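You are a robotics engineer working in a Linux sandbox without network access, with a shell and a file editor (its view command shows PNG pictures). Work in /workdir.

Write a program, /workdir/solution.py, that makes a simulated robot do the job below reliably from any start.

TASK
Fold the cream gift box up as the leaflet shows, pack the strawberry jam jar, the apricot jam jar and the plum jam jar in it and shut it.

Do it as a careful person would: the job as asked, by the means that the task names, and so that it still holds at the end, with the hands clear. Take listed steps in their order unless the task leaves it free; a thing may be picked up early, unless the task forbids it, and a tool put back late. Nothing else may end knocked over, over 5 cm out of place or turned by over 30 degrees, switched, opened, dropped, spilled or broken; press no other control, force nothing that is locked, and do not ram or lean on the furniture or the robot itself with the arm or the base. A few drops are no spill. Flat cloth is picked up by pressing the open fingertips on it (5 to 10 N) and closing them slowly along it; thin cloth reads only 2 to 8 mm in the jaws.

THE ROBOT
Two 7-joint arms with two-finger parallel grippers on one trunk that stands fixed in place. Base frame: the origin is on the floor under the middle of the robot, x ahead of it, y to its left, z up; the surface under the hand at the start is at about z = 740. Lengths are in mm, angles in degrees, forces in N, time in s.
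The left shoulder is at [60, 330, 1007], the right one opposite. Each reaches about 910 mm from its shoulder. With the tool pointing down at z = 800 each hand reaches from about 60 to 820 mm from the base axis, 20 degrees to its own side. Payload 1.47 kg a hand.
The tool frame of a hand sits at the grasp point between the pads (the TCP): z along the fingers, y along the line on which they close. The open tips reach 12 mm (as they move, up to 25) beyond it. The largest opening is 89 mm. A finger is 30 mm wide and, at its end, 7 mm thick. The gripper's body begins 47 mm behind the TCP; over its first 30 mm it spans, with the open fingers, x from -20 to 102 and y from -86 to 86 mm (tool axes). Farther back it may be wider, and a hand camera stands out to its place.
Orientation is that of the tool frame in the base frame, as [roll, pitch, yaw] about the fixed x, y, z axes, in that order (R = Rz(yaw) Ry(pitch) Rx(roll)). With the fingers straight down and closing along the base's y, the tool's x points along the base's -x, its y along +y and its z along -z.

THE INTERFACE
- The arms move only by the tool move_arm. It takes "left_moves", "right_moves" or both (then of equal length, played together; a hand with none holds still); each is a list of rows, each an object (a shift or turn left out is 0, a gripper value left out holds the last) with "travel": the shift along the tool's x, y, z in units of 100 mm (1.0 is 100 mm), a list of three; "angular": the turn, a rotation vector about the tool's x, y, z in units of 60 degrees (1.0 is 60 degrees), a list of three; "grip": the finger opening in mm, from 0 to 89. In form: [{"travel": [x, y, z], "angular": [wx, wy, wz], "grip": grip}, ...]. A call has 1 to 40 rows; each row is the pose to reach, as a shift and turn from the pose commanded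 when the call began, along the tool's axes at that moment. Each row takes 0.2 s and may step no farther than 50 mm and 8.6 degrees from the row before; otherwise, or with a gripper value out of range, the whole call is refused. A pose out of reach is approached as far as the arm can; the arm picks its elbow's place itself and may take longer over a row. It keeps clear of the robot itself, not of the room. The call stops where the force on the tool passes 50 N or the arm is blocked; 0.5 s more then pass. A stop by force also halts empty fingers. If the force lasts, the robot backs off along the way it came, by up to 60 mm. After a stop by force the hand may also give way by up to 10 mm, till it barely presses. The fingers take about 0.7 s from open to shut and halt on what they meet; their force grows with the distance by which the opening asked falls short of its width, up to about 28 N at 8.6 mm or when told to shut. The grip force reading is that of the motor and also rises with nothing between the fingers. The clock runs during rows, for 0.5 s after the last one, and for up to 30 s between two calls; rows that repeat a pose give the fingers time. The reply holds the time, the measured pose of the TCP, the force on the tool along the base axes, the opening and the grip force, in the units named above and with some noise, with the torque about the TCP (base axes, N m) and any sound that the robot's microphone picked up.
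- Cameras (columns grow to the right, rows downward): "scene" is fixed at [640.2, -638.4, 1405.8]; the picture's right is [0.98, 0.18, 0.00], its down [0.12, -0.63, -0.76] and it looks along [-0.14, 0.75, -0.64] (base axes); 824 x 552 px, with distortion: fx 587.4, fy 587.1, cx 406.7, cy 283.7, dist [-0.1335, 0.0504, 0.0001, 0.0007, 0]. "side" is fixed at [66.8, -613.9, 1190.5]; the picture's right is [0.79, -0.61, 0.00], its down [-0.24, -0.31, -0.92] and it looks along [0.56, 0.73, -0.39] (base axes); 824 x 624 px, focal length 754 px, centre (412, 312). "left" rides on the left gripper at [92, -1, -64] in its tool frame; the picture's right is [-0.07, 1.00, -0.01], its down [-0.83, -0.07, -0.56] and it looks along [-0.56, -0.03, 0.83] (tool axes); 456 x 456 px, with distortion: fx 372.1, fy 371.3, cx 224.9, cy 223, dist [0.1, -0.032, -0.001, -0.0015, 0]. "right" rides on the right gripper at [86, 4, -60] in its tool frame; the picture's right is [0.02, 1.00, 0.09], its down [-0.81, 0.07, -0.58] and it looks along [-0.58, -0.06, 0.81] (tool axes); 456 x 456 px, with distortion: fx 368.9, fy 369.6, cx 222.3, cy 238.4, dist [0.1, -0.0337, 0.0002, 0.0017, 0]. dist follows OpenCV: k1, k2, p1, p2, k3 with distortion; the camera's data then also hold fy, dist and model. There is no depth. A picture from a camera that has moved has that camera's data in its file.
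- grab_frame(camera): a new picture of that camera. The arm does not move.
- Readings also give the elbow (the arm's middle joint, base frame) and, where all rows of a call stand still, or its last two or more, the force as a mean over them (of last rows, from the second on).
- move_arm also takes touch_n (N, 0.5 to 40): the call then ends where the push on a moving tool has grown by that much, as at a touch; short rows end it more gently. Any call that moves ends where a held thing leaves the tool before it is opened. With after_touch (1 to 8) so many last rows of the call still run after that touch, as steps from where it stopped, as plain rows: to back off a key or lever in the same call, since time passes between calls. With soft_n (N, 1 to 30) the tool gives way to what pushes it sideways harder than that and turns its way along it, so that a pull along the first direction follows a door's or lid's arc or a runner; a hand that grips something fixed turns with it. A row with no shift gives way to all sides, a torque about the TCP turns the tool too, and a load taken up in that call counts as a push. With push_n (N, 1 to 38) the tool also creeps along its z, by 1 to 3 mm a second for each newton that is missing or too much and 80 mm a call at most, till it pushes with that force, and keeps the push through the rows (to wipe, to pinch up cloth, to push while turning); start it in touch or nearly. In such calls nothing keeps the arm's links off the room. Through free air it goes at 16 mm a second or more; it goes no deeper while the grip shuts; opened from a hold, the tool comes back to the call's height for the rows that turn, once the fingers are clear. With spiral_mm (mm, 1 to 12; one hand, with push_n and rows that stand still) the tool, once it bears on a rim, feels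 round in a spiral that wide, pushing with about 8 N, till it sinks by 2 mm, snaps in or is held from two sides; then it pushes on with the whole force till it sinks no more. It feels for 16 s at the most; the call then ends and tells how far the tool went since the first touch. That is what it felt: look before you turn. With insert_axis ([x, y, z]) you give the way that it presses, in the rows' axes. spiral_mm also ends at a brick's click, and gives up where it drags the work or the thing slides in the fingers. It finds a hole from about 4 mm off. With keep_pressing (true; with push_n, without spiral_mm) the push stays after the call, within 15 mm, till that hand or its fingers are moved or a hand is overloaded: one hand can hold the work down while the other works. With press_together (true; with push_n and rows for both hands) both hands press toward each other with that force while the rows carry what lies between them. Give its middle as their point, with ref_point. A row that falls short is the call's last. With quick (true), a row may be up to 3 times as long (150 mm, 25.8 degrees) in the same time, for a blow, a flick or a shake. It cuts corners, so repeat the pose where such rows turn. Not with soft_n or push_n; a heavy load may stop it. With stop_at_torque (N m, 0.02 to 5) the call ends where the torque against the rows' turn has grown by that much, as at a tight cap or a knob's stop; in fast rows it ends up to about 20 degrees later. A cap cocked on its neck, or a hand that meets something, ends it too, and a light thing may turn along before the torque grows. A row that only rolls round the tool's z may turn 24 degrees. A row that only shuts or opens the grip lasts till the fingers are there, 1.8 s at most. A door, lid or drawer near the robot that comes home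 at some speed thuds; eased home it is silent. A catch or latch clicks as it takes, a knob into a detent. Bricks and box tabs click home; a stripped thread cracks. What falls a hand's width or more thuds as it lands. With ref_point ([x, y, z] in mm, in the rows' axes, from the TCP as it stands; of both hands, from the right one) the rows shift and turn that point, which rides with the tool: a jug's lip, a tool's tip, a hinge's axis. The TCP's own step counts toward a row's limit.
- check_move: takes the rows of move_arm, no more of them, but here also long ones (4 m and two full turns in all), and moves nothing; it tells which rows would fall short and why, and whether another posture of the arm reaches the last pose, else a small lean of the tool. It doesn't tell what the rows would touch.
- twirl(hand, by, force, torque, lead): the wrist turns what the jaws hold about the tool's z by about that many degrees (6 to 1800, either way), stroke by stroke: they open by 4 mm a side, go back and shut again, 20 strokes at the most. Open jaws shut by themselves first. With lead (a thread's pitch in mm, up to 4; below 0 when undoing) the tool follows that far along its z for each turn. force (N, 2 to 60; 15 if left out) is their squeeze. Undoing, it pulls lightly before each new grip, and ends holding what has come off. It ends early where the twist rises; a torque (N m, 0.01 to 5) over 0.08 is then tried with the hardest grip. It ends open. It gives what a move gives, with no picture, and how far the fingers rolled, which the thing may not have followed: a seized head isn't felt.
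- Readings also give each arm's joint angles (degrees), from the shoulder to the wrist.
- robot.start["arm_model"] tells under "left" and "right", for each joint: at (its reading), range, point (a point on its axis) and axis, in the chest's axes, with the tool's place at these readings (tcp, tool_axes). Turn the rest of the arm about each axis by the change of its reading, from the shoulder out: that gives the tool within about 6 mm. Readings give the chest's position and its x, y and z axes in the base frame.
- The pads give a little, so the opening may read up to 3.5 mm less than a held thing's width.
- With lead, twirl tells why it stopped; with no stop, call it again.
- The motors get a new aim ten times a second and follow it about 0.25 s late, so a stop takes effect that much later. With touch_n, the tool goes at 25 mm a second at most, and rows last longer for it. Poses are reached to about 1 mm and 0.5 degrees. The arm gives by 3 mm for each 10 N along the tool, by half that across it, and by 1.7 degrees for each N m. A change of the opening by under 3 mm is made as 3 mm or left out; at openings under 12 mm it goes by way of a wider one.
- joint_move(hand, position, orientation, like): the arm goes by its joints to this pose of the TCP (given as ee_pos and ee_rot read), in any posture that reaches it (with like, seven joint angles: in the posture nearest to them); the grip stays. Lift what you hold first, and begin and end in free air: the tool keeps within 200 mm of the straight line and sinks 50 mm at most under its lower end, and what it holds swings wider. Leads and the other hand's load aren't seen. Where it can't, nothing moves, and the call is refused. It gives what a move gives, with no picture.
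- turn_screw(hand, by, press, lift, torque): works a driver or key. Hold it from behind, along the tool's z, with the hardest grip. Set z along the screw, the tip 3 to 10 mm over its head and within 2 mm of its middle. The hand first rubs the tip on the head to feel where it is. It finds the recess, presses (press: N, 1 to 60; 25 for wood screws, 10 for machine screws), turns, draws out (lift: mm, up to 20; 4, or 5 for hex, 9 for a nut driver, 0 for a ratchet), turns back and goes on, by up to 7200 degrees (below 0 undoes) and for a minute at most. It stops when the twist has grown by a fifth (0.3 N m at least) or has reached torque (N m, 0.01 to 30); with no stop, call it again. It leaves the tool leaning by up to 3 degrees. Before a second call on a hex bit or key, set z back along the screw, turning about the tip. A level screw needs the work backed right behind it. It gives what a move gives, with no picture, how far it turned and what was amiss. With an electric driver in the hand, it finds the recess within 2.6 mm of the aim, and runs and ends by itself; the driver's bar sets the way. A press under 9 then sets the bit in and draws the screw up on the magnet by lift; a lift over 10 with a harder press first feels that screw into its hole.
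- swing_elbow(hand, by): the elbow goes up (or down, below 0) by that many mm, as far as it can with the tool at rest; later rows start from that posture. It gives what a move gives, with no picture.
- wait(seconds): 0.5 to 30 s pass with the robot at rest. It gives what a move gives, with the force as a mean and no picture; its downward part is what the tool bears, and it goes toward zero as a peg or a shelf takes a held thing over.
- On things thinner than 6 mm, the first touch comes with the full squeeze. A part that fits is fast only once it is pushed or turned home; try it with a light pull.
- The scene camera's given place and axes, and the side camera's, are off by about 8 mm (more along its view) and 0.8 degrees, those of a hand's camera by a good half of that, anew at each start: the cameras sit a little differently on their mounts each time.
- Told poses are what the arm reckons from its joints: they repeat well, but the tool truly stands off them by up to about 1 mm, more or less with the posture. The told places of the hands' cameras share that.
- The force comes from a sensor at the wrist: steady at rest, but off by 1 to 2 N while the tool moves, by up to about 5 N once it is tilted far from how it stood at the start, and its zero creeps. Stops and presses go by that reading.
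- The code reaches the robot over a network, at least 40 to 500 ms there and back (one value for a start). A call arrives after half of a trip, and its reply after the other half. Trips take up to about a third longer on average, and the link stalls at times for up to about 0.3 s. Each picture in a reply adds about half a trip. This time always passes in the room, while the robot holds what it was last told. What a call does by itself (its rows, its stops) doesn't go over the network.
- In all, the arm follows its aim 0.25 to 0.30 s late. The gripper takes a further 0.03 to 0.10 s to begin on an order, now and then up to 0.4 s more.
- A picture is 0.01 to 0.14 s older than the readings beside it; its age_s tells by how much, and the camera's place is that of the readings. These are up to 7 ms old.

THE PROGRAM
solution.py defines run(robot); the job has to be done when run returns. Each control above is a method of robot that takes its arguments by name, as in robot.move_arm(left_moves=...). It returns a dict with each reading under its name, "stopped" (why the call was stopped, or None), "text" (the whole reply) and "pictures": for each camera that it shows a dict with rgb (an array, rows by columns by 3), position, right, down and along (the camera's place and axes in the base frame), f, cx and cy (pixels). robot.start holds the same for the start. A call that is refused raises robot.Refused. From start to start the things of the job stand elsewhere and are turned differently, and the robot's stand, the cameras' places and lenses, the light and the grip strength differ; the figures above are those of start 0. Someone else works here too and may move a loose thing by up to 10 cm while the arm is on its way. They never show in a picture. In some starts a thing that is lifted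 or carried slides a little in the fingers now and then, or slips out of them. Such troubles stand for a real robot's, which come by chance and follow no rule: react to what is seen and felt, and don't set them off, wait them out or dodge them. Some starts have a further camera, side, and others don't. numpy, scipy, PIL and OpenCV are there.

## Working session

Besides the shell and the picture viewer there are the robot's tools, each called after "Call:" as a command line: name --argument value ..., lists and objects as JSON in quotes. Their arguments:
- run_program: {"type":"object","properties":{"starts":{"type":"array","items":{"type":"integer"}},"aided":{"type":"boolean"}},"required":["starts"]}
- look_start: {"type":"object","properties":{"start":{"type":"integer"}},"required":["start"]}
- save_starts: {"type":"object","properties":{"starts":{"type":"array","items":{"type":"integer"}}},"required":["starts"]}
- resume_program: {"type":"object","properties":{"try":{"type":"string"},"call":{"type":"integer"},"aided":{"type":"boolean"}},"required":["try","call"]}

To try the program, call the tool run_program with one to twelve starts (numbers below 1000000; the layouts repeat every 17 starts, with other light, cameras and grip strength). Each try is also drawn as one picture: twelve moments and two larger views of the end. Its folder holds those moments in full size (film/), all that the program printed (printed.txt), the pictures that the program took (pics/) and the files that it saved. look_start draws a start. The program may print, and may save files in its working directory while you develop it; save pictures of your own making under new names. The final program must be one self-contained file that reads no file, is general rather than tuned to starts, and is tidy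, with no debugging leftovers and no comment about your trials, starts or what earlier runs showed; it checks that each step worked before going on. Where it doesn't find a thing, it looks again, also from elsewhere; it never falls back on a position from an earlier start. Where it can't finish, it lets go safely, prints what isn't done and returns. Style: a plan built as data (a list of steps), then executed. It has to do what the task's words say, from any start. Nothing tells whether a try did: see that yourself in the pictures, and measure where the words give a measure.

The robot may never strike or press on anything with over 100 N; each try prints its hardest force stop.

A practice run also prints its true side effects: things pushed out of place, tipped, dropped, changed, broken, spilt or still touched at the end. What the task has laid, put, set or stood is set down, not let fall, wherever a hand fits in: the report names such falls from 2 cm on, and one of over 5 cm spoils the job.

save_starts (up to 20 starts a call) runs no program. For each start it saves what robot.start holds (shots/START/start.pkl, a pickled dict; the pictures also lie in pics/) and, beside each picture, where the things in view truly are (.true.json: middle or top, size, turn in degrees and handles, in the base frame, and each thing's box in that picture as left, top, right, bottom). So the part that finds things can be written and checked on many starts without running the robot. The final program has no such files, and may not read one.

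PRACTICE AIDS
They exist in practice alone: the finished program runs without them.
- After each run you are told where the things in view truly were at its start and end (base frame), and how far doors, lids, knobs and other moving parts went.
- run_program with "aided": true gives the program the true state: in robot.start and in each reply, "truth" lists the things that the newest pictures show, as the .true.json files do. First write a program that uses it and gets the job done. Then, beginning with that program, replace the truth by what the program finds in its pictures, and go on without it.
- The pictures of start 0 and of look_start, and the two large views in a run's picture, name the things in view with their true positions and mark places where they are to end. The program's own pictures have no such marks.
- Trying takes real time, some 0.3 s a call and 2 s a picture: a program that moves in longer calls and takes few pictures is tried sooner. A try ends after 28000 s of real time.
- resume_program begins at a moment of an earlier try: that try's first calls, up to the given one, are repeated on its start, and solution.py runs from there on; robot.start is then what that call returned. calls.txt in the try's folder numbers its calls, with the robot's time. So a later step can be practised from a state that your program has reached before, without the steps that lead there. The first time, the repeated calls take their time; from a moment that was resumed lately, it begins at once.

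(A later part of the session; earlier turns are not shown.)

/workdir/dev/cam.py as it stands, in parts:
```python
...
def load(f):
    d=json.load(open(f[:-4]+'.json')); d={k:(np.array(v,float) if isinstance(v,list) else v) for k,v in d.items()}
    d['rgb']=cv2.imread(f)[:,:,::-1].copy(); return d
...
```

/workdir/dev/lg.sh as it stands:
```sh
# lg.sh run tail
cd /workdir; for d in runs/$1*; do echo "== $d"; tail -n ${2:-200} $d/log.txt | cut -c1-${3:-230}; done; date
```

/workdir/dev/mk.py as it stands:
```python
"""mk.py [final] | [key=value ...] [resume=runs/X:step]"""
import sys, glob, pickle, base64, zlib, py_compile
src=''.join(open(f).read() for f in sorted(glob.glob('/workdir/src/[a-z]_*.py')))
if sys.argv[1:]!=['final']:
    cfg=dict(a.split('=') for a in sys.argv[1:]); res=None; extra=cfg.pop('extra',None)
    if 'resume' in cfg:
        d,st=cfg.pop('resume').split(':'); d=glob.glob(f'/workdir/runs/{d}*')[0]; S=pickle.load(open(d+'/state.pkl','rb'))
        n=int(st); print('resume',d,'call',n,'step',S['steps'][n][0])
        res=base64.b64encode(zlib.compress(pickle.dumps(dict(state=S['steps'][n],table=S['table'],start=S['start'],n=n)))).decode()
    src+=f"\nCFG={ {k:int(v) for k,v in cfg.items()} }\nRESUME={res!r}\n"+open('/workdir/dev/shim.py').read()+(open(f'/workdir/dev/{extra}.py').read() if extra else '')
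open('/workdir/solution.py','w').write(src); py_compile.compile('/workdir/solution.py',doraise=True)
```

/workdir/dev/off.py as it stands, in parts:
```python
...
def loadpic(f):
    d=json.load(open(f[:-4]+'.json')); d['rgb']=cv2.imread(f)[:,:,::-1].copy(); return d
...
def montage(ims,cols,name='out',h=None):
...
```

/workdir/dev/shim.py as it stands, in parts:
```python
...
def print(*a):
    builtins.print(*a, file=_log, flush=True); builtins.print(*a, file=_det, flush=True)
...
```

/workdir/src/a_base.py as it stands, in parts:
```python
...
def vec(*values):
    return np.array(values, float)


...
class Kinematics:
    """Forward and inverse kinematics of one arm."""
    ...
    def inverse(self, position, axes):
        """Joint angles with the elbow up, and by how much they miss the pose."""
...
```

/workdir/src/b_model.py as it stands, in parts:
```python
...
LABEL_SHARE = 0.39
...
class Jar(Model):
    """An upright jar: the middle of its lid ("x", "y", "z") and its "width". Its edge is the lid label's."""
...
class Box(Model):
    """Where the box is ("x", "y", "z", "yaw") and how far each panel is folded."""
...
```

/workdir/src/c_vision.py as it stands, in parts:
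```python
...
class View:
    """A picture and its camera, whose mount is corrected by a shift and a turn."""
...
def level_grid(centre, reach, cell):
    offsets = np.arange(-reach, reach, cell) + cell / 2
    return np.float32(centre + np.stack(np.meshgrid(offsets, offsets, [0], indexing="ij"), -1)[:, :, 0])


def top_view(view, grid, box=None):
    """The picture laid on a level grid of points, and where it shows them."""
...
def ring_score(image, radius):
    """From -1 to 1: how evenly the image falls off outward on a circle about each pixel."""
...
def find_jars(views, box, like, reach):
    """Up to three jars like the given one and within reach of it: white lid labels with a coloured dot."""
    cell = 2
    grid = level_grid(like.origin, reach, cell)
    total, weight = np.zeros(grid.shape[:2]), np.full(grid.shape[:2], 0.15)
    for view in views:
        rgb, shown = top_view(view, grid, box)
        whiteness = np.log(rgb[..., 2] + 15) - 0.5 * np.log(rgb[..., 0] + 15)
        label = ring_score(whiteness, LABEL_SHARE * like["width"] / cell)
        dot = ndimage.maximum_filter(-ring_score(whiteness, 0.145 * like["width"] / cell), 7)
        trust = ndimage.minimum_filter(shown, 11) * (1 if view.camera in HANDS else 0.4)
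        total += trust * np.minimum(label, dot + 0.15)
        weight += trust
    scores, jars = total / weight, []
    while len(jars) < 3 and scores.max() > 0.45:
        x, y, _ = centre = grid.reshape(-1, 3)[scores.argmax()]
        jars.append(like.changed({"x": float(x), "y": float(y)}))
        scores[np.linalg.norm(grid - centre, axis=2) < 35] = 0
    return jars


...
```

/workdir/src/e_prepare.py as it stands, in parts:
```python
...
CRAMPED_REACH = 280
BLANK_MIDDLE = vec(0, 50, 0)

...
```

```bash
cd /workdir && sed -i 's/^BLANK_MIDDLE = vec(0, 50, 0)/BLANK_MIDDLE = vec(0, 50, 0)\nFOLLOWS = 0.8/' src/e_prepare.py && cat runs/050_start1/detail.txt | cut -c1-220; ls runs/050_start1/pics; python3 -c "import pyflakes" ; cat dev/mont.py
```

```text
0 [0] t=0 find the blank and the jars
 [1] 1 | l [574.4 241.7 984.3] F g88.8 | r [ 436.5 -155.3 1056.1] F g88.8 @474,-67,735/-167.2/0
 [6] 4 |*l [ 449.6 189.1 1059.6] F g88.8 |*r [ 449.3 -190.2 1060.1] F g88.8 @474,-67,735/-167.2/0
 [7] 6 | l [ 450.1 189.3 1059.6] F g88.8 | r [ 449.4 -190.1 1060. ] F g88.8 @474,-67,735/-167.2/0
 [10] 8 |*l [ 470.4 189.9 1059.4] F g88.8 |*r [ 469.8 -190.1 1060.3] F g88.8 @474,-67,735/-167.2/0
 [11] 9 | l [ 470.2 190. 1059.4] F g88.8 | r [ 469.6 -190.1 1060.3] F g88.8 @474,-67,735/-167.2/0
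 [14] 12 |*l [ 499.9 199.5 1059.3] F g88.8 |*r [ 499.8 -200.2 1060.3] F g88.8 @474,-67,735/-167.2/0
 [15] 13 | l [ 499.8 199.5 1059.4] F g88.8 | r [ 499.7 -200.1 1060.3] F g88.8 @474,-67,735/-167.2/0
 [18] 15 | l [ 499.8 199.5 1059.4] F g88.8 | r [ 499.7 -200.1 1060.3] F g88.8 @474,-67,735/-167.2/0
     err[ 1.  -0.8  0.5  0.1]  work [437.5  22.5 735.7 -92. ] jars [456. 206.] [503. 169.] [619.  97.]
1 [20] t=15 set aside the jars that are in the way
 [21] 33 |*l [ 42.8 -270.1 175.1] F[-0.3 -0.1 -0.1] g63.9 | r [ 5.7 134.6 312.5] F[-0.1 -0.4 -0.1] g88.8 @474,-67,735/-167.2/0
 [22] 35 | l [ 42.9 -270.3 175.3] F[-0.2 -0. -0.1] g63.9 | r [ 5.7 134.6 312.5] F[-0. -0.3 -0.1] g88.8 @474,-67,735/-167.2/0
 [24] 37 |*l [ 41.8 -273.2 64.7] F[-0.2 0.1 -0.1] g63.9 | r [ 5.7 134.5 312.5] F[ 0.2 -0.6 -0.1] g88.8 @474,-67,735/-167.2/0
 [25] 38 | l [ 41.8 -273.2 64.8] F[-0.3 0. -0.2] g63.9 | r [ 5.7 134.6 312.5] F[-0.1 -0.5 -0.2] g88.8 @474,-67,735/-167.2/0
 [27] 39 |*l [ 41.5 -275.7 51.8] F[-0.4 -0.1 0.1] g63.9 | r [ 5.8 134.6 312.5] F[ 0. -0.4 -0.1] g88.8 @474,-67,735/-167.2/0
 [28] 41 |*l [ 41.7 -276. 24.7] F[-0.2 -0. -0.1] g63.9 | r [ 5.8 134.6 312.5] F[-0.3 -0.7 -0.4] g88.8 @474,-67,735/-167.2/0
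 [29] 43 |*l [ 41.6 -277.3 21.1] F[-0.2 -0. -0.2] g39.6 | r [ 5.7 134.6 312.5] F[-0.2 -0.6 -0.1] g88.8 @474,-67,735/-167.2/0
 [30] 45 |*l [ 41.4 -276.6 81.1] F[-0.3 -0.5 -1.1] g39.6 | r [ 5.5 134.5 312.5] F[-0.5 -0.7 -0.3] g88.8 @474,-67,735/-167.2/0
 [31] 47 |*l [ 149.6 -404. 81.5] F[-0.3 0. -1.3] g39.6 | r [ 5.7 134.6 312.5] F[-0.1 -0.5 -0.4] g88.8 @474,-67,735/-167.2/0
 [32] 49 |*l [ 149.6 -403.8 33.4] F[-0.1 0.2 -1.2] g39.6 | r [ 5.8 134.6 312.5] F[-0.2 -0.4 -0.2] g88.8 @474,-67,735/-167.2/0
 [33] 52 |*l [ 150.4 -403.2 21.1] F[-0.5 -0. -0.3] g39.6 | r [ 5.7 134.6 312.5] F[-0.1 -0.4 -0.1] g88.8 @474,-67,735/-167.2/0
   !! 33 stopped stopped in row 8 (left hand): the force on the tool changed by as much as was asked; the commanded pose now lies on the row's line, as far along as the tool got
 [34] 53 |*l [ 149.3 -404. 22.2] F[-0.3 -0.1 -0.6] g47.1 | r [ 5.7 134.6 312.5] F[-0.3 -0.4 -0.2] g88.8 @474,-67,735/-167.2/0
 [35] 54 |*l [ 148.7 -404. 53. ] F[-0.1 0.2 -0.5] g47.1 | r [ 5.7 134.6 312.5] F[-0. -0.6 0.2] g88.8 @474,-67,735/-167.2/0
 [36] 56 |*l [ 148.1 -403.6 198.6] F[-0.6 -0.6 -0.9] g47.1 | r [ 5.5 134.4 312.5] F[-0.4 -0.7 -0.1] g88.8 @474,-67,735/-167.2/0
 [37] 58 |*l [ 78.3 -224.1 175.4] F[-0.4 0.1 -0.7] g63.6 | r [ 5.8 134.8 312.5] F[ 0.1 -0.5 -0.1] g88.8 @474,-67,735/-167.2/0
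 [38] 59 | l [ 78.7 -224.6 175.5] F[-0.5 0.1 -0.7] g63.6 | r [ 5.8 134.7 312.5] F[ 0.2 -0.5 -0.1] g88.8 @474,-67,735/-167.2/0
 [40] 61 |*l [ 77.8 -225.7 65.7] F[-0.4 0.4 -0.6] g63.6 | r [ 5.8 134.6 312.5] F[ 0.3 -0.4 -0.1] g88.8 @474,-67,735/-167.2/0
 [41] 62 | l [ 77.9 -225.2 65.9] F[-0.4 0.2 -0.7] g63.6 | r [ 5.7 134.6 312.5] F[ 0.4 -0.5 -0.1] g88.8 @474,-67,735/-167.2/0
 [43] 64 |*l [ 77.6 -225.6 175.8] F[-0.4 0. -0.7] g63.6 | r [ 5.7 134.6 312.5] F[-0.1 -0.4 -0.2] g88.8 @474,-67,735/-167.2/0
 [44] 65 | l [ 77.7 -225.7 175.5] F[-0.4 0. -0.7] g63.6 | r [ 5.8 134.6 312.5] F[-0. -0.3 -0.3] g88.8 @474,-67,735/-167.2/0
 [46] 67 |*l [ 78.7 -225.7 65.7] F[-0.5 0.1 -0.3] g63.6 | r [ 5.7 134.6 312.5] F[-0.1 -0.2 -0.5] g88.8 @474,-67,735/-167.2/0
 [47] 68 | l [ 78.7 -225.7 66. ] F[-0.6 0. -0.5] g63.6 | r [ 5.7 134.6 312.5] F[ 0.1 -0.2 -0.3] g88.8 @474,-67,735/-167.2/0
 [49] 70 |*l [ 77.6 -225.7 176.5] F[-0.4 0. -1. ] g63.6 | r [ 5.8 134.6 312.4] F[-0.1 -0.4 0. ] g88.8 @474,-67,735/-167.2/0
 [50] 72 | l [ 77.5 -225.5 176. ] F[-0.5 0. -0.9] g63.6 | r [ 5.7 134.6 312.5] F[-0.1 -0.3 -0.1] g88.8 @474,-67,735/-167.2/0
 [52] 74 |*l [ 77.8 -226. 65.8] F[-0.2 0.1 -0.8] g63.6 | r [ 5.6 134.5 312.5] F[-0. -0.2 -0.2] g88.8 @474,-67,735/-167.2/0
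 [53] 75 | l [ 77.9 -225.6 65.8] F[-0.3 -0. -0.6] g63.6 | r [ 5.6 134.5 312.5] F[ 0.1 -0.3 -0.3] g88.8 @474,-67,735/-167.2/0
 [55] 77 |*l [ 77.4 -225.3 176.7] F[-0.3 0.2 -0.7] g63.6 | r [ 5.8 134.6 312.5] F[-0. -0.6 -0.4] g88.8 @474,-67,735/-167.2/0
 [56] 78 | l [ 77.4 -225.4 176.2] F[-0.4 0.2 -0.7] g63.6 | r [ 5.8 134.6 312.5] F[ 0.1 -0.4 -0.3] g88.8 @474,-67,735/-167.2/0
 [58] 80 |*l [ 78.1 -225.1 65.8] F[-0.6 -0. -1. ] g63.6 | r [ 5.7 134.6 312.5] F[ 0.3 -0.5 -0.4] g88.8 @474,-67,735/-167.2/0
 [59] 81 | l [ 78.3 -225. 65.9] F[-0.4 0.2 -0.9] g63.6 | r [ 5.7 134.6 312.5] F[ 0.2 -0.3 -0.4] g88.8 @474,-67,735/-167.2/0
 [61] 83 |*l [ 78.1 -224.8 175.9] F[-0.5 0.3 -1. ] g63.6 | r [ 5.8 134.6 312.5] F[-0.1 -0.4 -0.1] g88.8 @474,-67,735/-167.2/0
 [62] 85 | l [ 78.2 -224.8 175.9] F[-0.6 0.3 -0.9] g63.6 | r [ 5.7 134.6 312.5] F[ 0. -0.4 -0.1] g88.8 @474,-67,735/-167.2/0
   SETBACK a jar is no longer to be seen
 [64] 86 | l [ 78.2 -224.8 175.9] F[-0.5 0.2 -0.9] g63.6 | r [ 5.7 134.6 312.5] F[ 0. -0.5 -0.1] g88.8 @474,-67,735/-167.2/0
HALT
000_left.json
000_left.png
000_right.json
000_right.png
000_scene.json
000_scene.png
000_side.json
000_side.png
002_scene.json
002_scene.png
003_right.json
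003_right.png
004_left.json
004_left.png
005_side.json
005_side.png
008_left.json
008_left.png
009_right.json
009_right.png
013_left.json
013_left.png
014_right.json
014_right.png
018_left.json
018_left.png
019_right.json
019_right.png
021_scene.json
021_scene.png
022_side.json
022_side.png
026_left.json
026_left.png
029_left.json
029_left.png
046_left.json
046_left.png
049_left.json
049_left.png
053_left.json
053_left.png
056_left.json
056_left.png
060_left.json
060_left.png
063_left.json
063_left.png
067_left.json
067_left.png
070_left.json
070_left.png
074_left.json
074_left.png
076_scene.json
076_scene.png
077_right.json
077_right.png
078_left.json
078_left.png
079_side.json
079_side.png
import sys, cv2, numpy as np
# mont.py out cols scale files...
out, cols, sc = sys.argv[1], int(sys.argv[2]), float(sys.argv[3])
ims=[]
for f in sys.argv[4:]:
    crop=None
    if ':' in f: f,c=f.split(':'); crop=list(map(int,c.split(',')))
    im=cv2.imread(f)
    if crop: im=im[crop[1]:crop[3],crop[0]:crop[2]]
    im=cv2.resize(im,None,fx=sc,fy=sc,interpolation=cv2.INTER_CUBIC if sc>1 else cv2.INTER_AREA)
    cv2.putText(im,f.split('/')[-1][:-4],(3,14),0,.5,(0,255,255),1); ims.append(im)
h=max(i.shape[0] for i in ims); w=max(i.shape[1] for i in ims)
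rows=-(-len(ims)//cols); M=np.zeros((rows*h,cols*w,3),np.uint8)
for k,i in enumerate(ims): M[k//cols*h:k//cols*h+i.shape[0],k%cols*w:k%cols*w+i.shape[1]]=i
cv2.imwrite('/workdir/dev/v/'+out+'.png',M)Traceback (most recent call last):
  File "<string>", line 1, in <module>
    import pyflakes
ModuleNotFoundError: No module named 'pyflakes'
```

```bash
cd /workdir && P=runs/050_start1/pics; python3 dev/mont.py out 4 0.8 $P/026_left.png $P/029_left.png $P/046_left.png $P/049_left.png
cat > dev/names.py <<'E'
import ast,builtins,glob,symtable
src=''.join(open(f).read() for f in sorted(glob.glob('/workdir/src/[a-z]_*.py')))
top=symtable.symtable(src,'s','exec'); G={s.get_name() for s in top.get_symbols() if s.is_assigned() or s.is_imported() or s.is_namespace()}; used=set()
def walk(t):
    for s in t.get_symbols():
        if s.is_referenced() and (s.is_global() or t is top):
            used.add(s.get_name())
            if s.get_name() not in G and not hasattr(builtins,s.get_name()): print('UNDEF',s.get_name(),t.get_name())
        if t is not top and t.get_type()=='function' and s.is_local() and not s.is_referenced() and s.get_name()!='_' and not s.get_name().startswith('.') and not any(s.get_name() in [q.get_name() for q in c.get_symbols()] for c in t.get_children()): print('unused local',s.get_name(),t.get_name())
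    for c in t.get_children(): walk(c)
walk(top); print('unused',G-used-{'run'})
T=ast.parse(src); attrs={n.attr for n in ast.walk(T) if isinstance(n,ast.Attribute)}
print('unused methods',[f.name for c in ast.walk(T) if isinstance(c,ast.ClassDef) for f in c.body if isinstance(f,ast.FunctionDef) and f.name not in attrs and not f.name.startswith('__')])
print('long lines',[i+1 for i,l in enumerate(src.splitlines()) if len(l)>125])
E
python3 dev/names.py
```

```text
unused local start __init__
unused local self _interpolate
unused local here _interpolate
unused local t _interpolate
unused local centre corner_arc
unused local radius corner_arc
unused local slot cut_blank
unused local eye cut_edges
unused local self hides
unused local eye hides
unused local position robot_spheres
unused local axes robot_spheres
unused local tip robot_spheres
unused local folded score
unused local cameras fit
unused local start fit
unused local mount fit
unused local camera aim_camera
unused local self _like_colour
unused local camera _like_colour
unused local others find_jar_again
unused local tips go
unused local tip fly
unused local x survey
unused local y survey
unused local azimuth survey
unused local size survey
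unused local shift room_to_spare
unused local turn room_to_spare
unused local beneath raise_wall
unused local raising roll_side
unused local astride roll_side
unused {'OTHER', 'TRIES', 'FROM_BACK'}
unused methods []
long lines [1244, 1248, 1461]
```

View /workdir/dev/v/out.png

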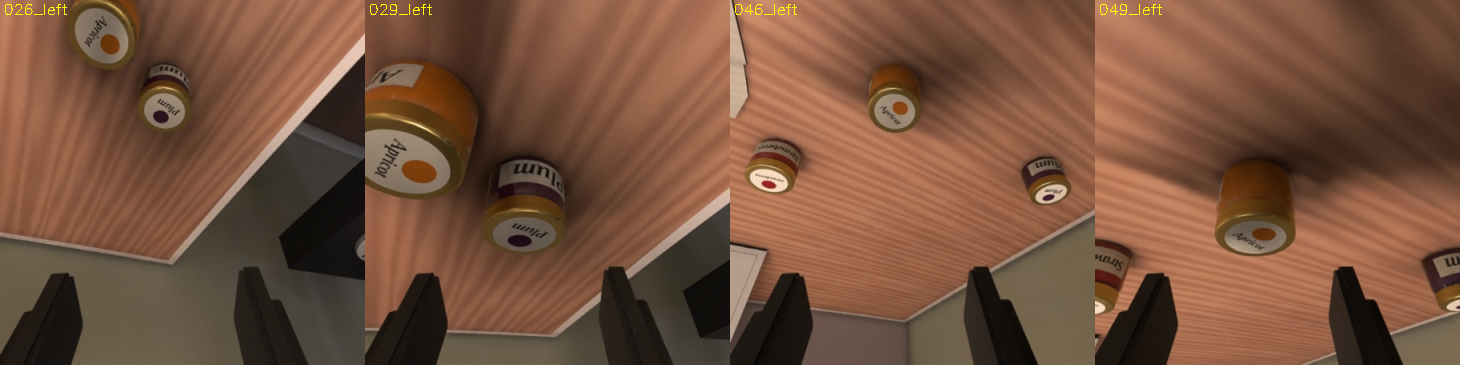

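```bash
cd /workdir && cat > dev/t10.py <<'E'
exec(open('/workdir/dev/off.py').read())
S=pickle.load(open('runs/050_start1/state.pkl','rb')); st=S['steps'][20][1]
box=Box(st['box']); print(st['jars'])
ims=[]
for f,j in (('026',0),('029',0),('046',1),('049',1)):
    v=View('left',loadpic(f'runs/050_start1/pics/{f}_left.png'),np.zeros((0,4)),st['mounts']['left']); like=Jar(st['jars'][j]); cell=2
    grid=level_grid(like.origin,60,cell); rgb,shown=top_view(v,grid,box)
    w=np.log(rgb[..., 2] + 15) - 0.5 * np.log(rgb[..., 0] + 15)
    label = ring_score(w, LABEL_SHARE * like["width"] / cell)
    dot = ndimage.maximum_filter(-ring_score(w, 0.145 * like["width"] / cell), 7)
    k=np.unravel_index(label.argmax(),label.shape); print(f,label.max(),dot[k],k, rgb[k], rgb[k[0],k[1]+10])
    ims+= [cv2.resize(rgb[...,::-1].astype(np.uint8),None,fx=3,fy=3), cv2.resize(np.dstack([np.clip((w-1)*150,0,255)]*3).astype(np.uint8),None,fx=3,fy=3)]
montage(ims,8)
E
python3 dev/t10.py
```

```text
[{'x': np.float64(456.40854258338027), 'y': np.float64(205.8193517490382), 'z': np.float64(773.8831805061075), 'width': np.float64(43.53397834024125)}, {'x': np.float64(503.3541293093566), 'y': np.float64(168.68061968219803), 'z': np.float64(773.8831805061075), 'width': np.float64(43.53397834024125)}, {'x': np.float64(618.9935854035418), 'y': np.float64(96.92785675264086), 'z': np.float64(773.8831805061075), 'width': np.float64(43.53397834024125)}]
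026 0.72478884 0.55518824 (np.int64(29), np.int64(30)) [145.53 126.56 113.74] [83.51 58.05 33.73]
029 0.5821247 0.577381 (np.int64(28), np.int64(31)) [91.27 79.03 72.5 ] [90.16 60.06 39.88]
046 0.6438868 0.77356637 (np.int64(28), np.int64(30)) [136.06  69.53  19.9 ] [91.08 63.71 30.52]
049 0.5271676 0.78251946 (np.int64(29), np.int64(31)) [91.98 44.38  7.98] [150.36 102.37  70.62]
```

View /workdir/dev/v/out.png

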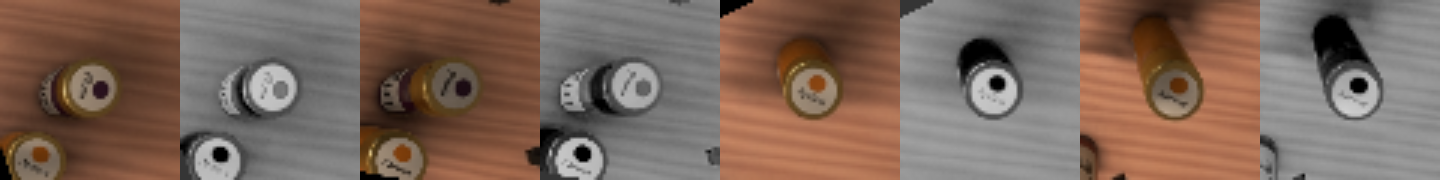

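```bash
cd /workdir && python3 - <<'E'
import re
p='src/c_vision.py'; s=open(p).read()
s=s.replace('''        label = ring_score(whiteness, LABEL_SHARE * like["width"] / cell)
''','''        label = np.max([ring_score(whiteness, size * LABEL_SHARE * like["width"] / cell) for size in (0.93, 1, 1.07)], axis=0)
''')
s=s.replace('np.full(grid.shape[:2], 0.15)','np.full(grid.shape[:2], min(0.15, 0.03 * len(views)))')
open(p,'w').write(s)
E
sed -i 's/label = ring_score(w, LABEL_SHARE \* like\["width"\] \/ cell)/print([ring_score(w, k*LABEL_SHARE * like["width"] \/ cell).max().round(2) for k in (.86,.9,.93,.96,1,1.07)]); label = ring_score(w, LABEL_SHARE * like["width"] \/ cell)/' dev/t10.py; python3 dev/t10.py | grep float32; python3 dev/mk.py truth=1 halt=1
```

```text
[np.float32(0.78), np.float32(0.81), np.float32(0.81), np.float32(0.79), np.float32(0.72), np.float32(0.5)]
[np.float32(0.75), np.float32(0.77), np.float32(0.75), np.float32(0.7), np.float32(0.58), np.float32(0.5)]
[np.float32(0.77), np.float32(0.77), np.float32(0.75), np.float32(0.71), np.float32(0.64), np.float32(0.5)]
[np.float32(0.71), np.float32(0.74), np.float32(0.72), np.float32(0.66), np.float32(0.53), np.float32(0.36)]
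```

Call:
run_program --starts '[0,1,3]' --aided true

```text
start 0: the program ran to its end; ended at 267 s after 181 calls; force stops 0; side effects: jam box left inner is still touched; picture: runs/051_start0/film.png
truly, at the start (base frame, mm): cream gift box middle [449.0, -71.0, 742.0], turned -92.0 degrees; strawberry jam jar middle [682.0, 112.0, 760.0], turned -90.0 degrees; cream gift box inside top [453.0, -71.0, 743.0], turned -92.0 degrees; apricot jam jar middle [536.0, 233.0, 760.0], turned -123.0 degrees; plum jam jar middle [613.0, 230.0, 760.0], turned 74.0 degrees; cream gift box right outer wall middle [444.0, -194.0, 742.0], turned to -0.0 degrees (shut 90.0, open 0.0); cream gift box right wall top middle [443.0, -226.0, 742.0], turned to 0.0 degrees (shut 90.0, open 0.0); cream gift box right front ear middle [360.0, -183.0, 742.0], turned to -0.0 degrees (shut 90.0, open 0.0); cream gift box right back ear middle [528.0, -189.0, 742.0], turned to 0.0 degrees (shut 90.0, open 0.0); cream gift box front wall middle [364.0, -68.0, 742.0], turned to 0.0 degrees (shut 90.0, open 0.0); cream gift box back wall middle [534.0, -75.0, 742.0], turned to -0.0 degrees (shut 90.0, open 0.0); cream gift box right inner wall middle [441.0, -258.0, 742.0], turned to 0.0 degrees (shut 90.0, open 0.0); cream gift box right lid wing middle [615.0, -181.0, 742.0], turned to 0.0 degrees (shut 90.0, open 0.0); cream gift box lid middle [618.0, -78.0, 742.0], turned to -0.0 degrees (shut 90.0, open 0.0); cream gift box left outer wall middle [454.0, 51.0, 742.0], turned to -0.0 degrees (shut 90.0, open 0.0); cream gift box left front ear middle [369.0, 47.0, 742.0], turned to -0.0 degrees (shut 90.0, open 0.0)
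truly, at the end (base frame, mm): cream gift box middle [455.0, -18.0, 742.0], turned -91.0 degrees; strawberry jam jar middle [711.0, 139.0, 760.0], turned -87.0 degrees; apricot jam jar middle [532.0, 316.0, 760.0], turned -112.0 degrees; plum jam jar middle [657.0, 258.0, 760.0], turned 78.0 degrees; cream gift box left inner wall middle [457.0, 169.0, 742.0], turned to 0.1 degrees (shut 90.0, open 0.0); cream gift box left wall top middle [457.0, 137.0, 742.0], turned to -0.1 degrees (shut 90.0, open 0.0); cream gift box left outer wall middle [456.0, 105.0, 742.0], turned to -0.0 degrees (shut 90.0, open 0.0); cream gift box left front ear middle [379.0, 98.0, 760.0], turned to 0.4 degrees (shut 90.0, open 0.0); cream gift box left back ear middle [538.0, 96.0, 754.0], turned to 0.0 degrees (shut 90.0, open 0.0); cream gift box left lid wing middle [615.0, 84.0, 791.0], turned to 0.0 degrees (shut 90.0, open 0.0); cream gift box right back ear middle [529.0, -129.0, 766.0], turned to 33.0 degrees (shut 90.0, open 0.0); cream gift box right wall top middle [453.0, -172.0, 742.0], turned to 0.1 degrees (shut 90.0, open 0.0); cream gift box right inner wall middle [453.0, -204.0, 742.0], turned to -0.0 degrees (shut 90.0, open 0.0); cream gift box right front ear middle [385.0, -127.0, 770.0], turned to 33.5 degrees (shut 90.0, open 0.0); cream gift box right outer wall middle [453.0, -140.0, 742.0], turned to 0.0 degrees (shut 90.0, open 0.0); cream gift box right lid wing middle [613.0, -123.0, 791.0], turned to 0.0 degrees (shut 90.0, open 0.0)
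truly, parts that move: cream gift box right outer wall turns from 90 (shut) to 0 (open) degrees: -0 at the start, -0 to -0 on the way, 0 at the end; cream gift box right wall top turns from 90 (shut) to 0 (open) degrees: 0 at the start, 0 to 0.1 on the way, 0.1 at the end; cream gift box right front ear turns from 90 (shut) to 0 (open) degrees: -0 at the start, -0 to 54.5 on the way, 33.5 at the end; cream gift box right back ear turns from 90 (shut) to 0 (open) degrees: 0 at the start, 0 to 55.1 on the way, 33 at the end; cream gift box front wall turns from 90 (shut) to 0 (open) degrees: 0 at the start, 0 to 84.1 on the way, 41.4 at the end; cream gift box back wall turns from 90 (shut) to 0 (open) degrees: -0 at the start, -0 to 64 on the way, 25.9 at the end; cream gift box right inner wall turns from 90 (shut) to 0 (open) degrees: 0 at the start, 0 to 0 on the way, -0 at the end; cream gift box right lid wing turns from 90 (shut) to 0 (open) degrees: 0 at the start, 0 to 0 on the way, 0 at the end

start 1: the program ran to its end; ended at 315 s after 230 calls; force stops 0; side effects: jam box is still touched; picture: runs/051_start1/film.png
truly, at the start (base frame, mm): cream gift box middle [474.0, -67.0, 737.0], turned -167.0 degrees; strawberry jam jar middle [620.0, 97.0, 754.0], turned -87.0 degrees; cream gift box inside top [475.0, -71.0, 738.0], turned -167.0 degrees; apricot jam jar middle [505.0, 171.0, 754.0], turned 65.0 degrees; plum jam jar middle [455.0, 208.0, 754.0], turned -17.0 degrees; cream gift box left front ear middle [567.0, 40.0, 737.0], turned to -0.0 degrees (shut 90.0, open 0.0); cream gift box back wall middle [493.0, -151.0, 737.0], turned to 0.0 degrees (shut 90.0, open 0.0); cream gift box right back ear middle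 [381.0, -175.0, 737.0], turned to -0.0 degrees (shut 90.0, open 0.0); cream gift box right outer wall middle [354.0, -95.0, 737.0], turned to -0.0 degrees (shut 90.0, open 0.0); cream gift box right lid wing middle [411.0, -257.0, 737.0], turned to 0.0 degrees (shut 90.0, open 0.0); cream gift box lid middle [512.0, -233.0, 737.0], turned to -0.0 degrees (shut 90.0, open 0.0); cream gift box right wall top middle [323.0, -102.0, 737.0], turned to -0.0 degrees (shut 90.0, open 0.0); cream gift box right inner wall middle [292.0, -109.0, 737.0], turned to -0.0 degrees (shut 90.0, open 0.0); cream gift box front wall middle [455.0, 16.0, 737.0], turned to 0.0 degrees (shut 90.0, open 0.0); cream gift box left back ear middle [605.0, -124.0, 737.0], turned to -0.0 degrees (shut 90.0, open 0.0); cream gift box right front ear middle [343.0, -11.0, 737.0], turned to 0.0 degrees (shut 90.0, open 0.0)
truly, at the end (base frame, mm): cream gift box middle [445.0, 21.0, 737.0], turned -95.0 degrees; strawberry jam jar middle [736.0, 158.0, 754.0], turned -79.0 degrees; cream gift box inside top [449.0, 21.0, 738.0], turned -95.0 degrees; apricot jam jar middle [669.0, 247.0, 754.0], turned 77.0 degrees; cream gift box left outer wall middle [455.0, 143.0, 737.0], turned to 0.1 degrees (shut 90.0, open 0.0); cream gift box right front ear middle [352.0, -85.0, 745.0], turned to 18.6 degrees (shut 90.0, open 0.0); cream gift box back wall middle [527.0, 14.0, 750.0], turned to 26.1 degrees (shut 90.0, open 0.0); cream gift box front wall middle [360.0, 28.0, 737.0], turned to 0.0 degrees (shut 90.0, open 0.0); cream gift box left back ear middle [535.0, 129.0, 749.0], turned to 0.0 degrees (shut 90.0, open 0.0); cream gift box left wall top middle [458.0, 175.0, 737.0], turned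 to 0.0 degrees (shut 90.0, open 0.0); cream gift box left front ear middle [370.0, 142.0, 737.0], turned to 0.1 degrees (shut 90.0, open 0.0); cream gift box right wall top middle [432.0, -133.0, 737.0], turned to 0.1 degrees (shut 90.0, open 0.0); cream gift box right inner wall middle [429.0, -165.0, 737.0], turned to 0.0 degrees (shut 90.0, open 0.0); cream gift box right outer wall middle [435.0, -101.0, 737.0], turned to -0.0 degrees (shut 90.0, open 0.0); cream gift box left inner wall middle [460.0, 207.0, 737.0], turned to -0.0 degrees (shut 90.0, open 0.0); cream gift box right back ear middle [511.0, -96.0, 761.0], turned to 33.3 degrees (shut 90.0, open 0.0)
truly, parts that move: cream gift box left front ear turns from 90 (shut) to 0 (open) degrees: -0 at the start, -0 to 0.1 on the way, 0.1 at the end; cream gift box back wall turns from 90 (shut) to 0 (open) degrees: 0 at the start, 0 to 63.9 on the way, 26.1 at the end; cream gift box right back ear turns from 90 (shut) to 0 (open) degrees: -0 at the start, -0 to 54.8 on the way, 33.3 at the end; cream gift box right outer wall turns from 90 (shut) to 0 (open) degrees: -0 at the start, -0 to -0 on the way, -0 at the end; cream gift box right lid wing turns from 90 (shut) to 0 (open) degrees: 0 at the start, 0 to 0 on the way, 0 at the end; cream gift box lid turns from 90 (shut) to 0 (open) degrees: -0 at the start, -0 to -0 on the way, 0 at the end; cream gift box right wall top turns from 90 (shut) to 0 (open) degrees: -0 at the start, -0 to 0.2 on the way, 0.1 at the end; cream gift box right inner wall turns from 90 (shut) to 0 (open) degrees: -0 at the start, -0 to -0 on the way, 0 at the end

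start 3: the program ran to its end; ended at 315 s after 205 calls; force stops 0; side effects: jam box left inner is still touched; picture: runs/051_start3/film.png
truly, at the start (base frame, mm): cream gift box middle [428.0, -1.0, 748.0], turned -84.0 degrees; strawberry jam jar middle [484.0, 277.0, 767.0], turned 33.0 degrees; cream gift box inside top [432.0, -1.0, 750.0], turned -84.0 degrees; apricot jam jar middle [556.0, 214.0, 767.0], turned -111.0 degrees; plum jam jar middle [643.0, 232.0, 767.0], turned -16.0 degrees; cream gift box right outer wall middle [440.0, -123.0, 748.0], turned to -0.0 degrees (shut 90.0, open 0.0); cream gift box right wall top middle [443.0, -156.0, 748.0], turned to 0.0 degrees (shut 90.0, open 0.0); cream gift box right back ear middle [523.0, -107.0, 748.0], turned to 0.0 degrees (shut 90.0, open 0.0); cream gift box right inner wall middle [446.0, -187.0, 748.0], turned to 0.0 degrees (shut 90.0, open 0.0); cream gift box right front ear middle [356.0, -124.0, 748.0], turned to -0.0 degrees (shut 90.0, open 0.0); cream gift box back wall middle [513.0, 7.0, 748.0], turned to -0.0 degrees (shut 90.0, open 0.0); cream gift box front wall middle [343.0, -10.0, 748.0], turned to 0.0 degrees (shut 90.0, open 0.0); cream gift box left inner wall middle [410.0, 184.0, 748.0], turned to 0.0 degrees (shut 90.0, open 0.0); cream gift box right lid wing middle [608.0, -88.0, 748.0], turned to 0.0 degrees (shut 90.0, open 0.0); cream gift box lid middle [597.0, 15.0, 748.0], turned to -0.0 degrees (shut 90.0, open 0.0); cream gift box left wall top middle [413.0, 153.0, 748.0], turned to 0.0 degrees (shut 90.0, open 0.0)
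truly, at the end (base frame, mm): cream gift box middle [438.0, -6.0, 748.0], turned -89.0 degrees; strawberry jam jar middle [503.0, 354.0, 767.0], turned 33.0 degrees; cream gift box inside top [442.0, -6.0, 750.0], turned -89.0 degrees; apricot jam jar middle [585.0, 331.0, 767.0], turned -98.0 degrees; plum jam jar middle [670.0, 228.0, 767.0], turned -16.0 degrees; cream gift box left inner wall middle [434.0, 181.0, 748.0], turned to 0.1 degrees (shut 90.0, open 0.0); cream gift box left wall top middle [435.0, 149.0, 748.0], turned to -0.0 degrees (shut 90.0, open 0.0); cream gift box left outer wall middle [435.0, 117.0, 748.0], turned to -0.0 degrees (shut 90.0, open 0.0); cream gift box left front ear middle [358.0, 108.0, 767.0], turned to 0.0 degrees (shut 90.0, open 0.0); cream gift box left back ear middle [517.0, 111.0, 761.0], turned to 0.0 degrees (shut 90.0, open 0.0); cream gift box left lid wing middle [595.0, 100.0, 799.0], turned to 0.0 degrees (shut 90.0, open 0.0); cream gift box right back ear middle [516.0, -116.0, 771.0], turned to 28.8 degrees (shut 90.0, open 0.0); cream gift box right wall top middle [440.0, -161.0, 748.0], turned to 0.1 degrees (shut 90.0, open 0.0); cream gift box right inner wall middle [441.0, -192.0, 748.0], turned to -0.0 degrees (shut 90.0, open 0.0); cream gift box right front ear middle [371.0, -118.0, 776.0], turned to 30.9 degrees (shut 90.0, open 0.0); cream gift box right outer wall middle [440.0, -128.0, 748.0], turned to 0.0 degrees (shut 90.0, open 0.0)
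truly, parts that move: cream gift box right outer wall turns from 90 (shut) to 0 (open) degrees: -0 at the start, -0 to -0 on the way, 0 at the end; cream gift box right wall top turns from 90 (shut) to 0 (open) degrees: 0 at the start, 0 to 0.1 on the way, 0.1 at the end; cream gift box right back ear turns from 90 (shut) to 0 (open) degrees: 0 at the start, 0 to 55 on the way, 28.8 at the end; cream gift box right inner wall turns from 90 (shut) to 0 (open) degrees: 0 at the start, 0 to 0 on the way, -0 at the end; cream gift box right front ear turns from 90 (shut) to 0 (open) degrees: -0 at the start, -0 to 55.2 on the way, 30.9 at the end; cream gift box back wall turns from 90 (shut) to 0 (open) degrees: -0 at the start, -0 to 63.9 on the way, 26.1 at the end; cream gift box front wall turns from 90 (shut) to 0 (open) degrees: 0 at the start, 0 to 84.2 on the way, 41.5 at the end; cream gift box left inner wall turns from 90 (shut) to 0 (open) degrees: 0 at the start, 0 to 0.1 on the way, 0.1 at the end
```

```bash
cd /workdir && sh dev/lg.sh 051
```

```text
== runs/051_start0
0 [0] t=0 find the blank and the jars
     err[ 0.4 -0.5 -2.6 -0.1]  work [452.5 -22.5 737.6 -90. ] jars [614. 230.] [536. 233.] [683. 112.]
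1 [20] t=17 set aside the jars that are in the way
2 [68] t=108 slide the blank to the work place
 loc 1386 0.98 err[ 0.3 -0.5 -2.6 -0. ] 
 loc 1382 0.73 err[ 0.7 -3.4 0.1 0.1] 
3 [86] t=130 measure the blank closely
     err[ 1.  -0.4  0.1  0.1]  work [452.5 -22.5 737.6 -90. ] jars [661. 261.] [535. 319.] [715. 142.]
4 [106] t=153 hold the base down
 loc 1038 0.98 err[ 0.2 -0.5 0.1 0. ] 
5 [115] t=164 bend the right back ear up
 loc 798 0.98 err[ 0.9 -0.4 0.1 -0.2] rbe=18(18)
6 [128] t=181 raise the back wall
 loc 719 0.98 err[0.2 0.2 0.1 0. ] bw=27(27)
7 [139] t=202 bend the right front ear up
 loc 711 0.97 err[ 1. -0.7 0.1 -0.1] rfe=19
8 [153] t=220 raise the front wall
 loc 451 0.98 err[0.4 0.4 0.1 0. ] fw=43(42)
9 [164] t=244 hold the left side down
 loc 530 0.96 err[ 0.6 0.3 0.1 -0. ] 
10 [175] t=258 fold the back wall upright
   !! 176 right hand out of reach, approached as far as the arm can row 10 (row 10: joint 6, 7 at its end (1 is at the shoulder); short by 5.0 mm and 10.0 degrees)
   SETBACK the right hand did not get to its place
HALT
== runs/051_start1
0 [0] t=0 find the blank and the jars
     err[ 1.  -0.8  0.7  0.1]  work [437.5  22.5 735.8 -92. ] jars [456. 206.] [504. 168.] [622.  97.]
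1 [20] t=16 set aside the jars that are in the way
2 [68] t=102 slide the blank to the work place
 loc 1337 0.95 err[ 0.9 -0.9 0.7 0.1] 
 loc 1353 0.96 err[ 0.4 0.1 0.9 -0.2] 
 loc 1377 0.96 err[ 0.8 -0.5 0.6 0.2] 
 loc 1452 0.97 err[ 1.3 0.2 0.9 -0.1] 
 loc 1379 0.96 err[ 0.9 -0.7 0.6 -0.3] 
 loc 1441 0.97 err[ 0.8 -0.4 0.7 -0. ] 
 loc 1408 0.96 err[0.6 0.5 0.8 0.1] 
 loc 1406 0.97 err[ 1.2 -0.4 0.5 -0.1] 
3 [158] t=220 measure the blank closely
     err[ 0.6 -0.6  0.5  0.2]  work [437.5  22.5 735.8 -92. ] jars [522. 366.] [670. 249.] [738. 159.]
4 [178] t=241 hold the base down
 loc 972 0.96 err[0.6 0.5 0.5 0.1] 
5 [187] t=252 bend the right back ear up
 loc 795 0.95 err[ 0.5 -0.1 0.5 0.4] rbe=19(19)
6 [200] t=268 raise the back wall
 loc 722 0.94 err[ 0.1 -0.6 0.5 0.3] bw=26(26)
7 [211] t=289 bend the right front ear up
 loc 687 0.94 err[ 0.1 -0.3 0.5 0.1] rfe=18
8 [224] t=305 raise the front wall
   !! 225 stopped stopped in row 14 (right hand): the arm was blocked (arm near the robot's body); the commanded pose is now the measured one
   !! 225 stops so far 1
   SETBACK stopped in row 14 (right hand): the arm was blocked (arm near the robot's body); the commanded pose is now the measured one
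   !! 226 stops so far 1
HALT
== runs/051_start3
0 [0] t=0 find the blank and the jars
     err[ 0.1 -0.3 -0.8 -0.2]  work [442.5  -7.5 746.  -92. ] jars [484. 277.] [556. 214.] [643. 232.]
1 [20] t=21 set aside the jars that are in the way
2 [68] t=114 slide the blank to the work place
 loc 1260 1.00 err[ 0.1 -0.3 -0.8 -0.2] 
 loc 1391 0.96 err[-0.6 -0.2 0.5 -0.1] 
 loc 1397 0.91 err[-0.4 -0.3 0.7 0.3] 
 loc 1394 0.97 err[-0.1 -0.4 0.5 0.3] 
3 [110] t=172 measure the blank closely
     err[ 0.1 -0.3  0.5  0.1]  work [442.5  -7.5 746.  -92. ] jars [503. 354.] [584. 331.] [671. 228.]
4 [130] t=195 hold the base down
 loc 1016 1.00 err[0.2 0.4 0.5 0.2] 
5 [139] t=207 bend the right back ear up
 loc 858 0.99 err[-0.3 -0.4 0.5 0. ] rbe=19(20)
6 [152] t=225 raise the back wall
 loc 774 0.98 err[ 0.1 0.1 0.5 -0.1] bw=27(27)
7 [163] t=247 bend the right front ear up
 loc 744 0.95 err[-0.2 0.4 0.5 0. ] rfe=19
8 [177] t=267 raise the front wall
 loc 652 0.95 err[ 0.3 0.4 0.5 -0. ] fw=41(42)
9 [188] t=291 hold the left side down
 loc 723 0.95 err[-0.5 0.3 0.5 -0.1] 
10 [199] t=306 fold the back wall upright
   !! 200 right hand out of reach, approached as far as the arm can row 10 (row 10: joint 6, 7 at its end (1 is at the shoulder); short by 5.0 mm and 9.0 degrees)
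   SETBACK the right hand did not get to its place
HALT
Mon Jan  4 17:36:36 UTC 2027
```

```bash
cd /workdir && cat > dev/t11.py <<'E'
exec(open('/workdir/dev/off.py').read())
np.set_printoptions(precision=0)
run,lo,hi,h=sys.argv[1],int(sys.argv[2]),int(sys.argv[3]),sys.argv[4]
S=pickle.load(open(glob.glob(f'runs/{run}*')[0]+'/state.pkl','rb'))
K=Kinematics(S['start'],h)
if len(sys.argv)>5: print(S['start']['arm_model'][h])
last=None
for n,d in S['trace']:
    j,e,p,r,g=d[h]
    if lo<=n<=hi and (last is None or np.abs(np.array(j)-last).max()>4):
        last=np.array(j); R=Rotation.from_euler('xyz',r,degrees=True).as_matrix(); print(n,np.array(j),'ik',K.inverse(vec(*p),R)[0],'elb',np.array(e),'p',np.array(p))
E
python3 dev/t11.py 051_start0 0 200 right 1; tail -4 runs/051_start1/detail.txt | cut -c1-200; grep -A1 '\[176\]' runs/051_start0/detail.txt | cut -c1-200;  grep  '\[225\]' runs/051_start1/detail.txt | cut -c1-200
```

```text
{'at': [55.76, -9.97, -26.68, 119.45, -4.76, 69.55, -148.9], 'range': [[-175.0, 175.0], [-116.0, 118.0], [-175.0, 175.0], [-3.0, 181.0], [-175.0, 175.0], [-95.0, 178.0], [-175.0, 175.0]], 'point': [[60.0, -330.0, 0.0], [60.0, -330.0, 0.0], [31.4, -372.0, 288.6], [76.9, -347.0, 296.7], [378.2, -172.9, 249.4], [378.2, -172.9, 249.4], [443.2, -133.6, 152.4]], 'axis': [[0.0, 0.0, 1.0], [-0.8267, 0.5627, 0.0], [-0.0975, -0.1432, 0.9849], [-0.4899, 0.8683, 0.0778], [0.8023, 0.4839, -0.3494], [-0.5164, 0.8563, 0.0001], [0.0, 0.0001, -1.0]], 'slides': [False, False, False, False, False, False, False], 'tcp': [443.2, -133.6, 2.6], 'tool_axes': [[-1.0, 0.0001, 0.0], [0.0001, 1.0, 0.0001], [0.0, 0.0001, -1.0]]}
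1 [  56.  -10.  -27.  119.   -5.   70. -149.] ik [  27.   -9.    0.  120.   -0.   69. -153.] elb [  77. -347. 1304.] p [ 443. -134. 1010.]
6 [  48.  -14.  -25.  115.   -6.   78. -115.] ik [  20.  -13.    0.  115.    0.   77. -120.] elb [  59. -365. 1303.] p [ 450. -191. 1060.]
10 [ 42. -10. -21. 111.  -3.  78. -68.] ik [ 19.  -9.   0. 111.   0.  78. -71.] elb [  72. -345. 1304.] p [ 470. -190. 1061.]
14 [ 34.  -4. -17. 106.  -1.  78.  18.] ik [ 16.  -4.   0. 106.   0.  78.  17.] elb [  92. -326. 1303.] p [ 500. -200. 1060.]
75 [ 37.  -2. -18. 139.  -1.  42. -68.] ik [ 20.  -2.   0. 139.   0.  42. -68.] elb [ 102. -318. 1301.] p [ 444. -193.  854.]
76 [ 35.  13. -15. 142.   8.  26. -74.] ik [ 20.  12.   0. 142.   0.  26. -68.] elb [ 161. -275. 1281.] p [ 444. -193.  760.]
78 [ 38.  18. -11. 135.   8.  28. -69.] ik [ 26.  18.   0. 135.  -0.  27. -64.] elb [ 176. -251. 1269.] p [ 455. -134.  754.]
79 [ 39.  10. -13. 134.   4.  36. -66.] ik [ 27.  10.   0. 134.  -0.  36. -64.] elb [ 145. -275. 1287.] p [ 454. -132.  809.]
80 [ 39.   4. -13. 132.   1.  43. -65.] ik [ 27.   4.   0. 133.  -0.  43. -64.] elb [ 124. -293. 1295.] p [ 454. -132.  853.]
81 [ 42.  11.  -8.  99.   2.  70. -55.] ik [ 35.  11.   0.  99.  -0.  70. -54.] elb [ 143. -264. 1285.] p [492. -22. 994.]
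87 [  38.  -18.  -18.  134.   -6.   64. -116.] ik [  19.  -17.    0.  134.    0.   63. -121.] elb [  36. -368. 1301.] p [ 422. -207.  972.]
93 [ 31.  12. -15. 105.   3.  64.  15.] ik [ 17.  12.   0. 105.  -0.  63.  17.] elb [ 161. -286. 1283.] p [ 563. -178.  952.]
97 [ 39.  12. -18. 134.   6.  35.  88.] ik [ 22.  11.   0. 134.  -0.  35.  92.] elb [ 153. -274. 1284.] p [ 473. -167.  802.]
101 [ 37.  -9. -20. 134.  -4.  55. 110.] ik [ 16.  -8.   0. 134.  -0.  54. 107.] elb [  73. -343. 1304.] p [ 453. -217.  922.]
116 [ 35.  19. -18. 123.   9.  39. 101.] ik [ 17.  18.   0. 123.  -0.  39. 108.] elb [ 187. -260. 1267.] p [ 531. -182.  804.]
117 [ 34.  24. -17. 123.  12.  34. 100.] ik [ 17.  23.   0. 123.  -0.  34. 108.] elb [ 205. -250. 1255.] p [ 531. -184.  769.]
120 [ 37.  21. -18. 120.  10.  40. 104.] ik [ 20.  20.   0. 121.  -0.  39. 111.] elb [ 192. -251. 1262.] p [ 534. -160.  802.]
123 [ 36.  -4. -21. 138.  -1.  46. 108.] ik [ 16.  -3.   0. 138.   0.  46. 106.] elb [  96. -326. 1302.] p [ 454. -218.  871.]
129 [  9.  42.  -6.  87.  36.  86. -20.] ik [  5.  42.   0.  88.  33.  84. -18.] elb [ 294. -299. 1189.] p [ 545. -161.  814.]
130 [ 11.  46.  -4.  86.  37.  82. -19.] ik [  8.  46.   0.  86.  34.  81. -18.] elb [ 305. -288. 1171.] p [ 547. -134.  779.]
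131 [  17.   14.    7.  138.  121.   18. -121.] ik [  23.   14.    0.  138.  121.   19. -120.] elb [ 174. -290. 1279.] p [ 494. -134.  789.]
132 [ 12.  15.  -2. 124.  44.  46. -41.] ik [ 10.  15.   0. 124.  43.  46. -40.] elb [ 185. -304. 1276.] p [ 523. -159.  835.]
133 [  9.  12.  -5. 124.  41.  52. -43.] ik [  4.  12.   0. 125.  40.  51. -42.] elb [ 173. -318. 1282.] p [ 523. -209.  854.]
134 [ 20.  -3.  -4. 137.  -0.  46. 107.] ik [ 16.  -3.   0. 137.  -0.  46. 106.] elb [  97. -321. 1302.] p [ 456. -217.  871.]
140 [ 24.  -4.   1. 153.  -0.  32. 115.] ik [ 25.  -4.   0. 153.  -0.  32. 115.] elb [  88. -317. 1303.] p [ 378. -183.  804.]
141 [ 24.   3.   1. 153.  -0.  24. 116.] ik [ 25.   3.   0. 153.  -0.  24. 115.] elb [ 120. -303. 1297.] p [ 378. -182.  769.]
145 [ 26.  -2.   3. 151.   0.  32. 119.] ik [ 28.  -2.   0. 151.  -0.  31. 120.] elb [  96. -310. 1302.] p [ 376. -159.  802.]
146 [ 24.  -4.   1. 154.   0.  30. 115.] ik [ 24.  -4.   0. 154.   0.  30. 115.] elb [  89. -316. 1303.] p [ 377. -186.  800.]
147 [ 24.  -8.   1. 153.   0.  34. 115.] ik [ 25.  -8.   0. 153.   0.  34. 115.] elb [  72. -324. 1304.] p [ 376. -185.  820.]
148 [ 19.  -3.  -4. 138.   0.  45. 106.] ik [ 16.  -3.   0. 138.   0.  45. 106.] elb [  94. -322. 1303.] p [ 455. -219.  872.]
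154 [ 41. -12. -14. 163. 147.  18.  72.] ik [ 28. -12.   0. 164. 145.  20.  77.] elb [  61. -346. 1304.] p [ 364. -160.  814.]
155 [ 41.  -1. -11. 161. 158.  26.  65.] ik [ 31.  -1.   0. 161. 159.  26.  65.] elb [ 103. -306. 1301.] p [ 364. -132.  779.]
156 [-21.  96.  82.  64. 143. -91.  73.] ik [   8.   38.    0.  106.   37.   83. -159.] elb [ 350. -386.  967.] p [ 432. -135.  778.]
157 [-52.  70.  91. 121. 127. -56.  83.] ik [ 13.  -2.   0. 146.  47.  45. 179.] elb [ 271. -515. 1107.] p [ 403. -158.  835.]
158 [-60.  72.  95. 122. 130. -62.  77.] ik [  4.  -6.   0. 146.  41.  51. 177.] elb [ 244. -545. 1100.] p [ 402. -208.  855.]
159 [-38.  60.  88. 110. 118. -78. -20.] ik [ 16.  -4.   0. 138.   0.  45. 107.] elb [ 294. -444. 1152.] p [ 453. -218.  871.]
   SETBACK stopped in row 14 (right hand): the arm was blocked (arm near the robot's body); the commanded pose is now the measured one
 [226] 314 | l [49.8 -1.2 1.3] F[ 1.9 -2.7 20.5] g62.1 | r [146.3 -59.9 66.8] F[-0.2 0.2 0.4] g45.3 bw=26 rfe=19 @445,21,735/-94.7/0
   !! 226 stops so far 1
HALT
 [176] 264 | l [192.4 0.7 2. ] F[-0.1 -2.1 27.1] g90.0 |*r [169.3 23.5 172.2] F[-0.2 -0.2 0.1] g53.6 rbe=33 rfe=34 @455,-18,740/-90.7/0
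   !! 176 right hand out of reach, approached as far as the arm can row 10 (row 10: joint 6, 7 at its end (1 is at the shoulder); short by 5.0 mm and 10.0 degrees)
 [225] 312 | l [49.8 -1.3 1.4] F[ 2.3 -3.2 21.3] g62.4 |*r [146.5 -60.3 66.7] F[0.1 0.3 0.5] g45.3 bw=26 rfe=19 @445,21,735/-94.7/0
```

```bash
cd /workdir && python3 dev/mont.py out 2 0.8 $(ls runs/051_start1/pics/*scene.png | tail -1) $(ls runs/051_start1/pics/*side.png | tail -1)
```

```text
(no output)
```

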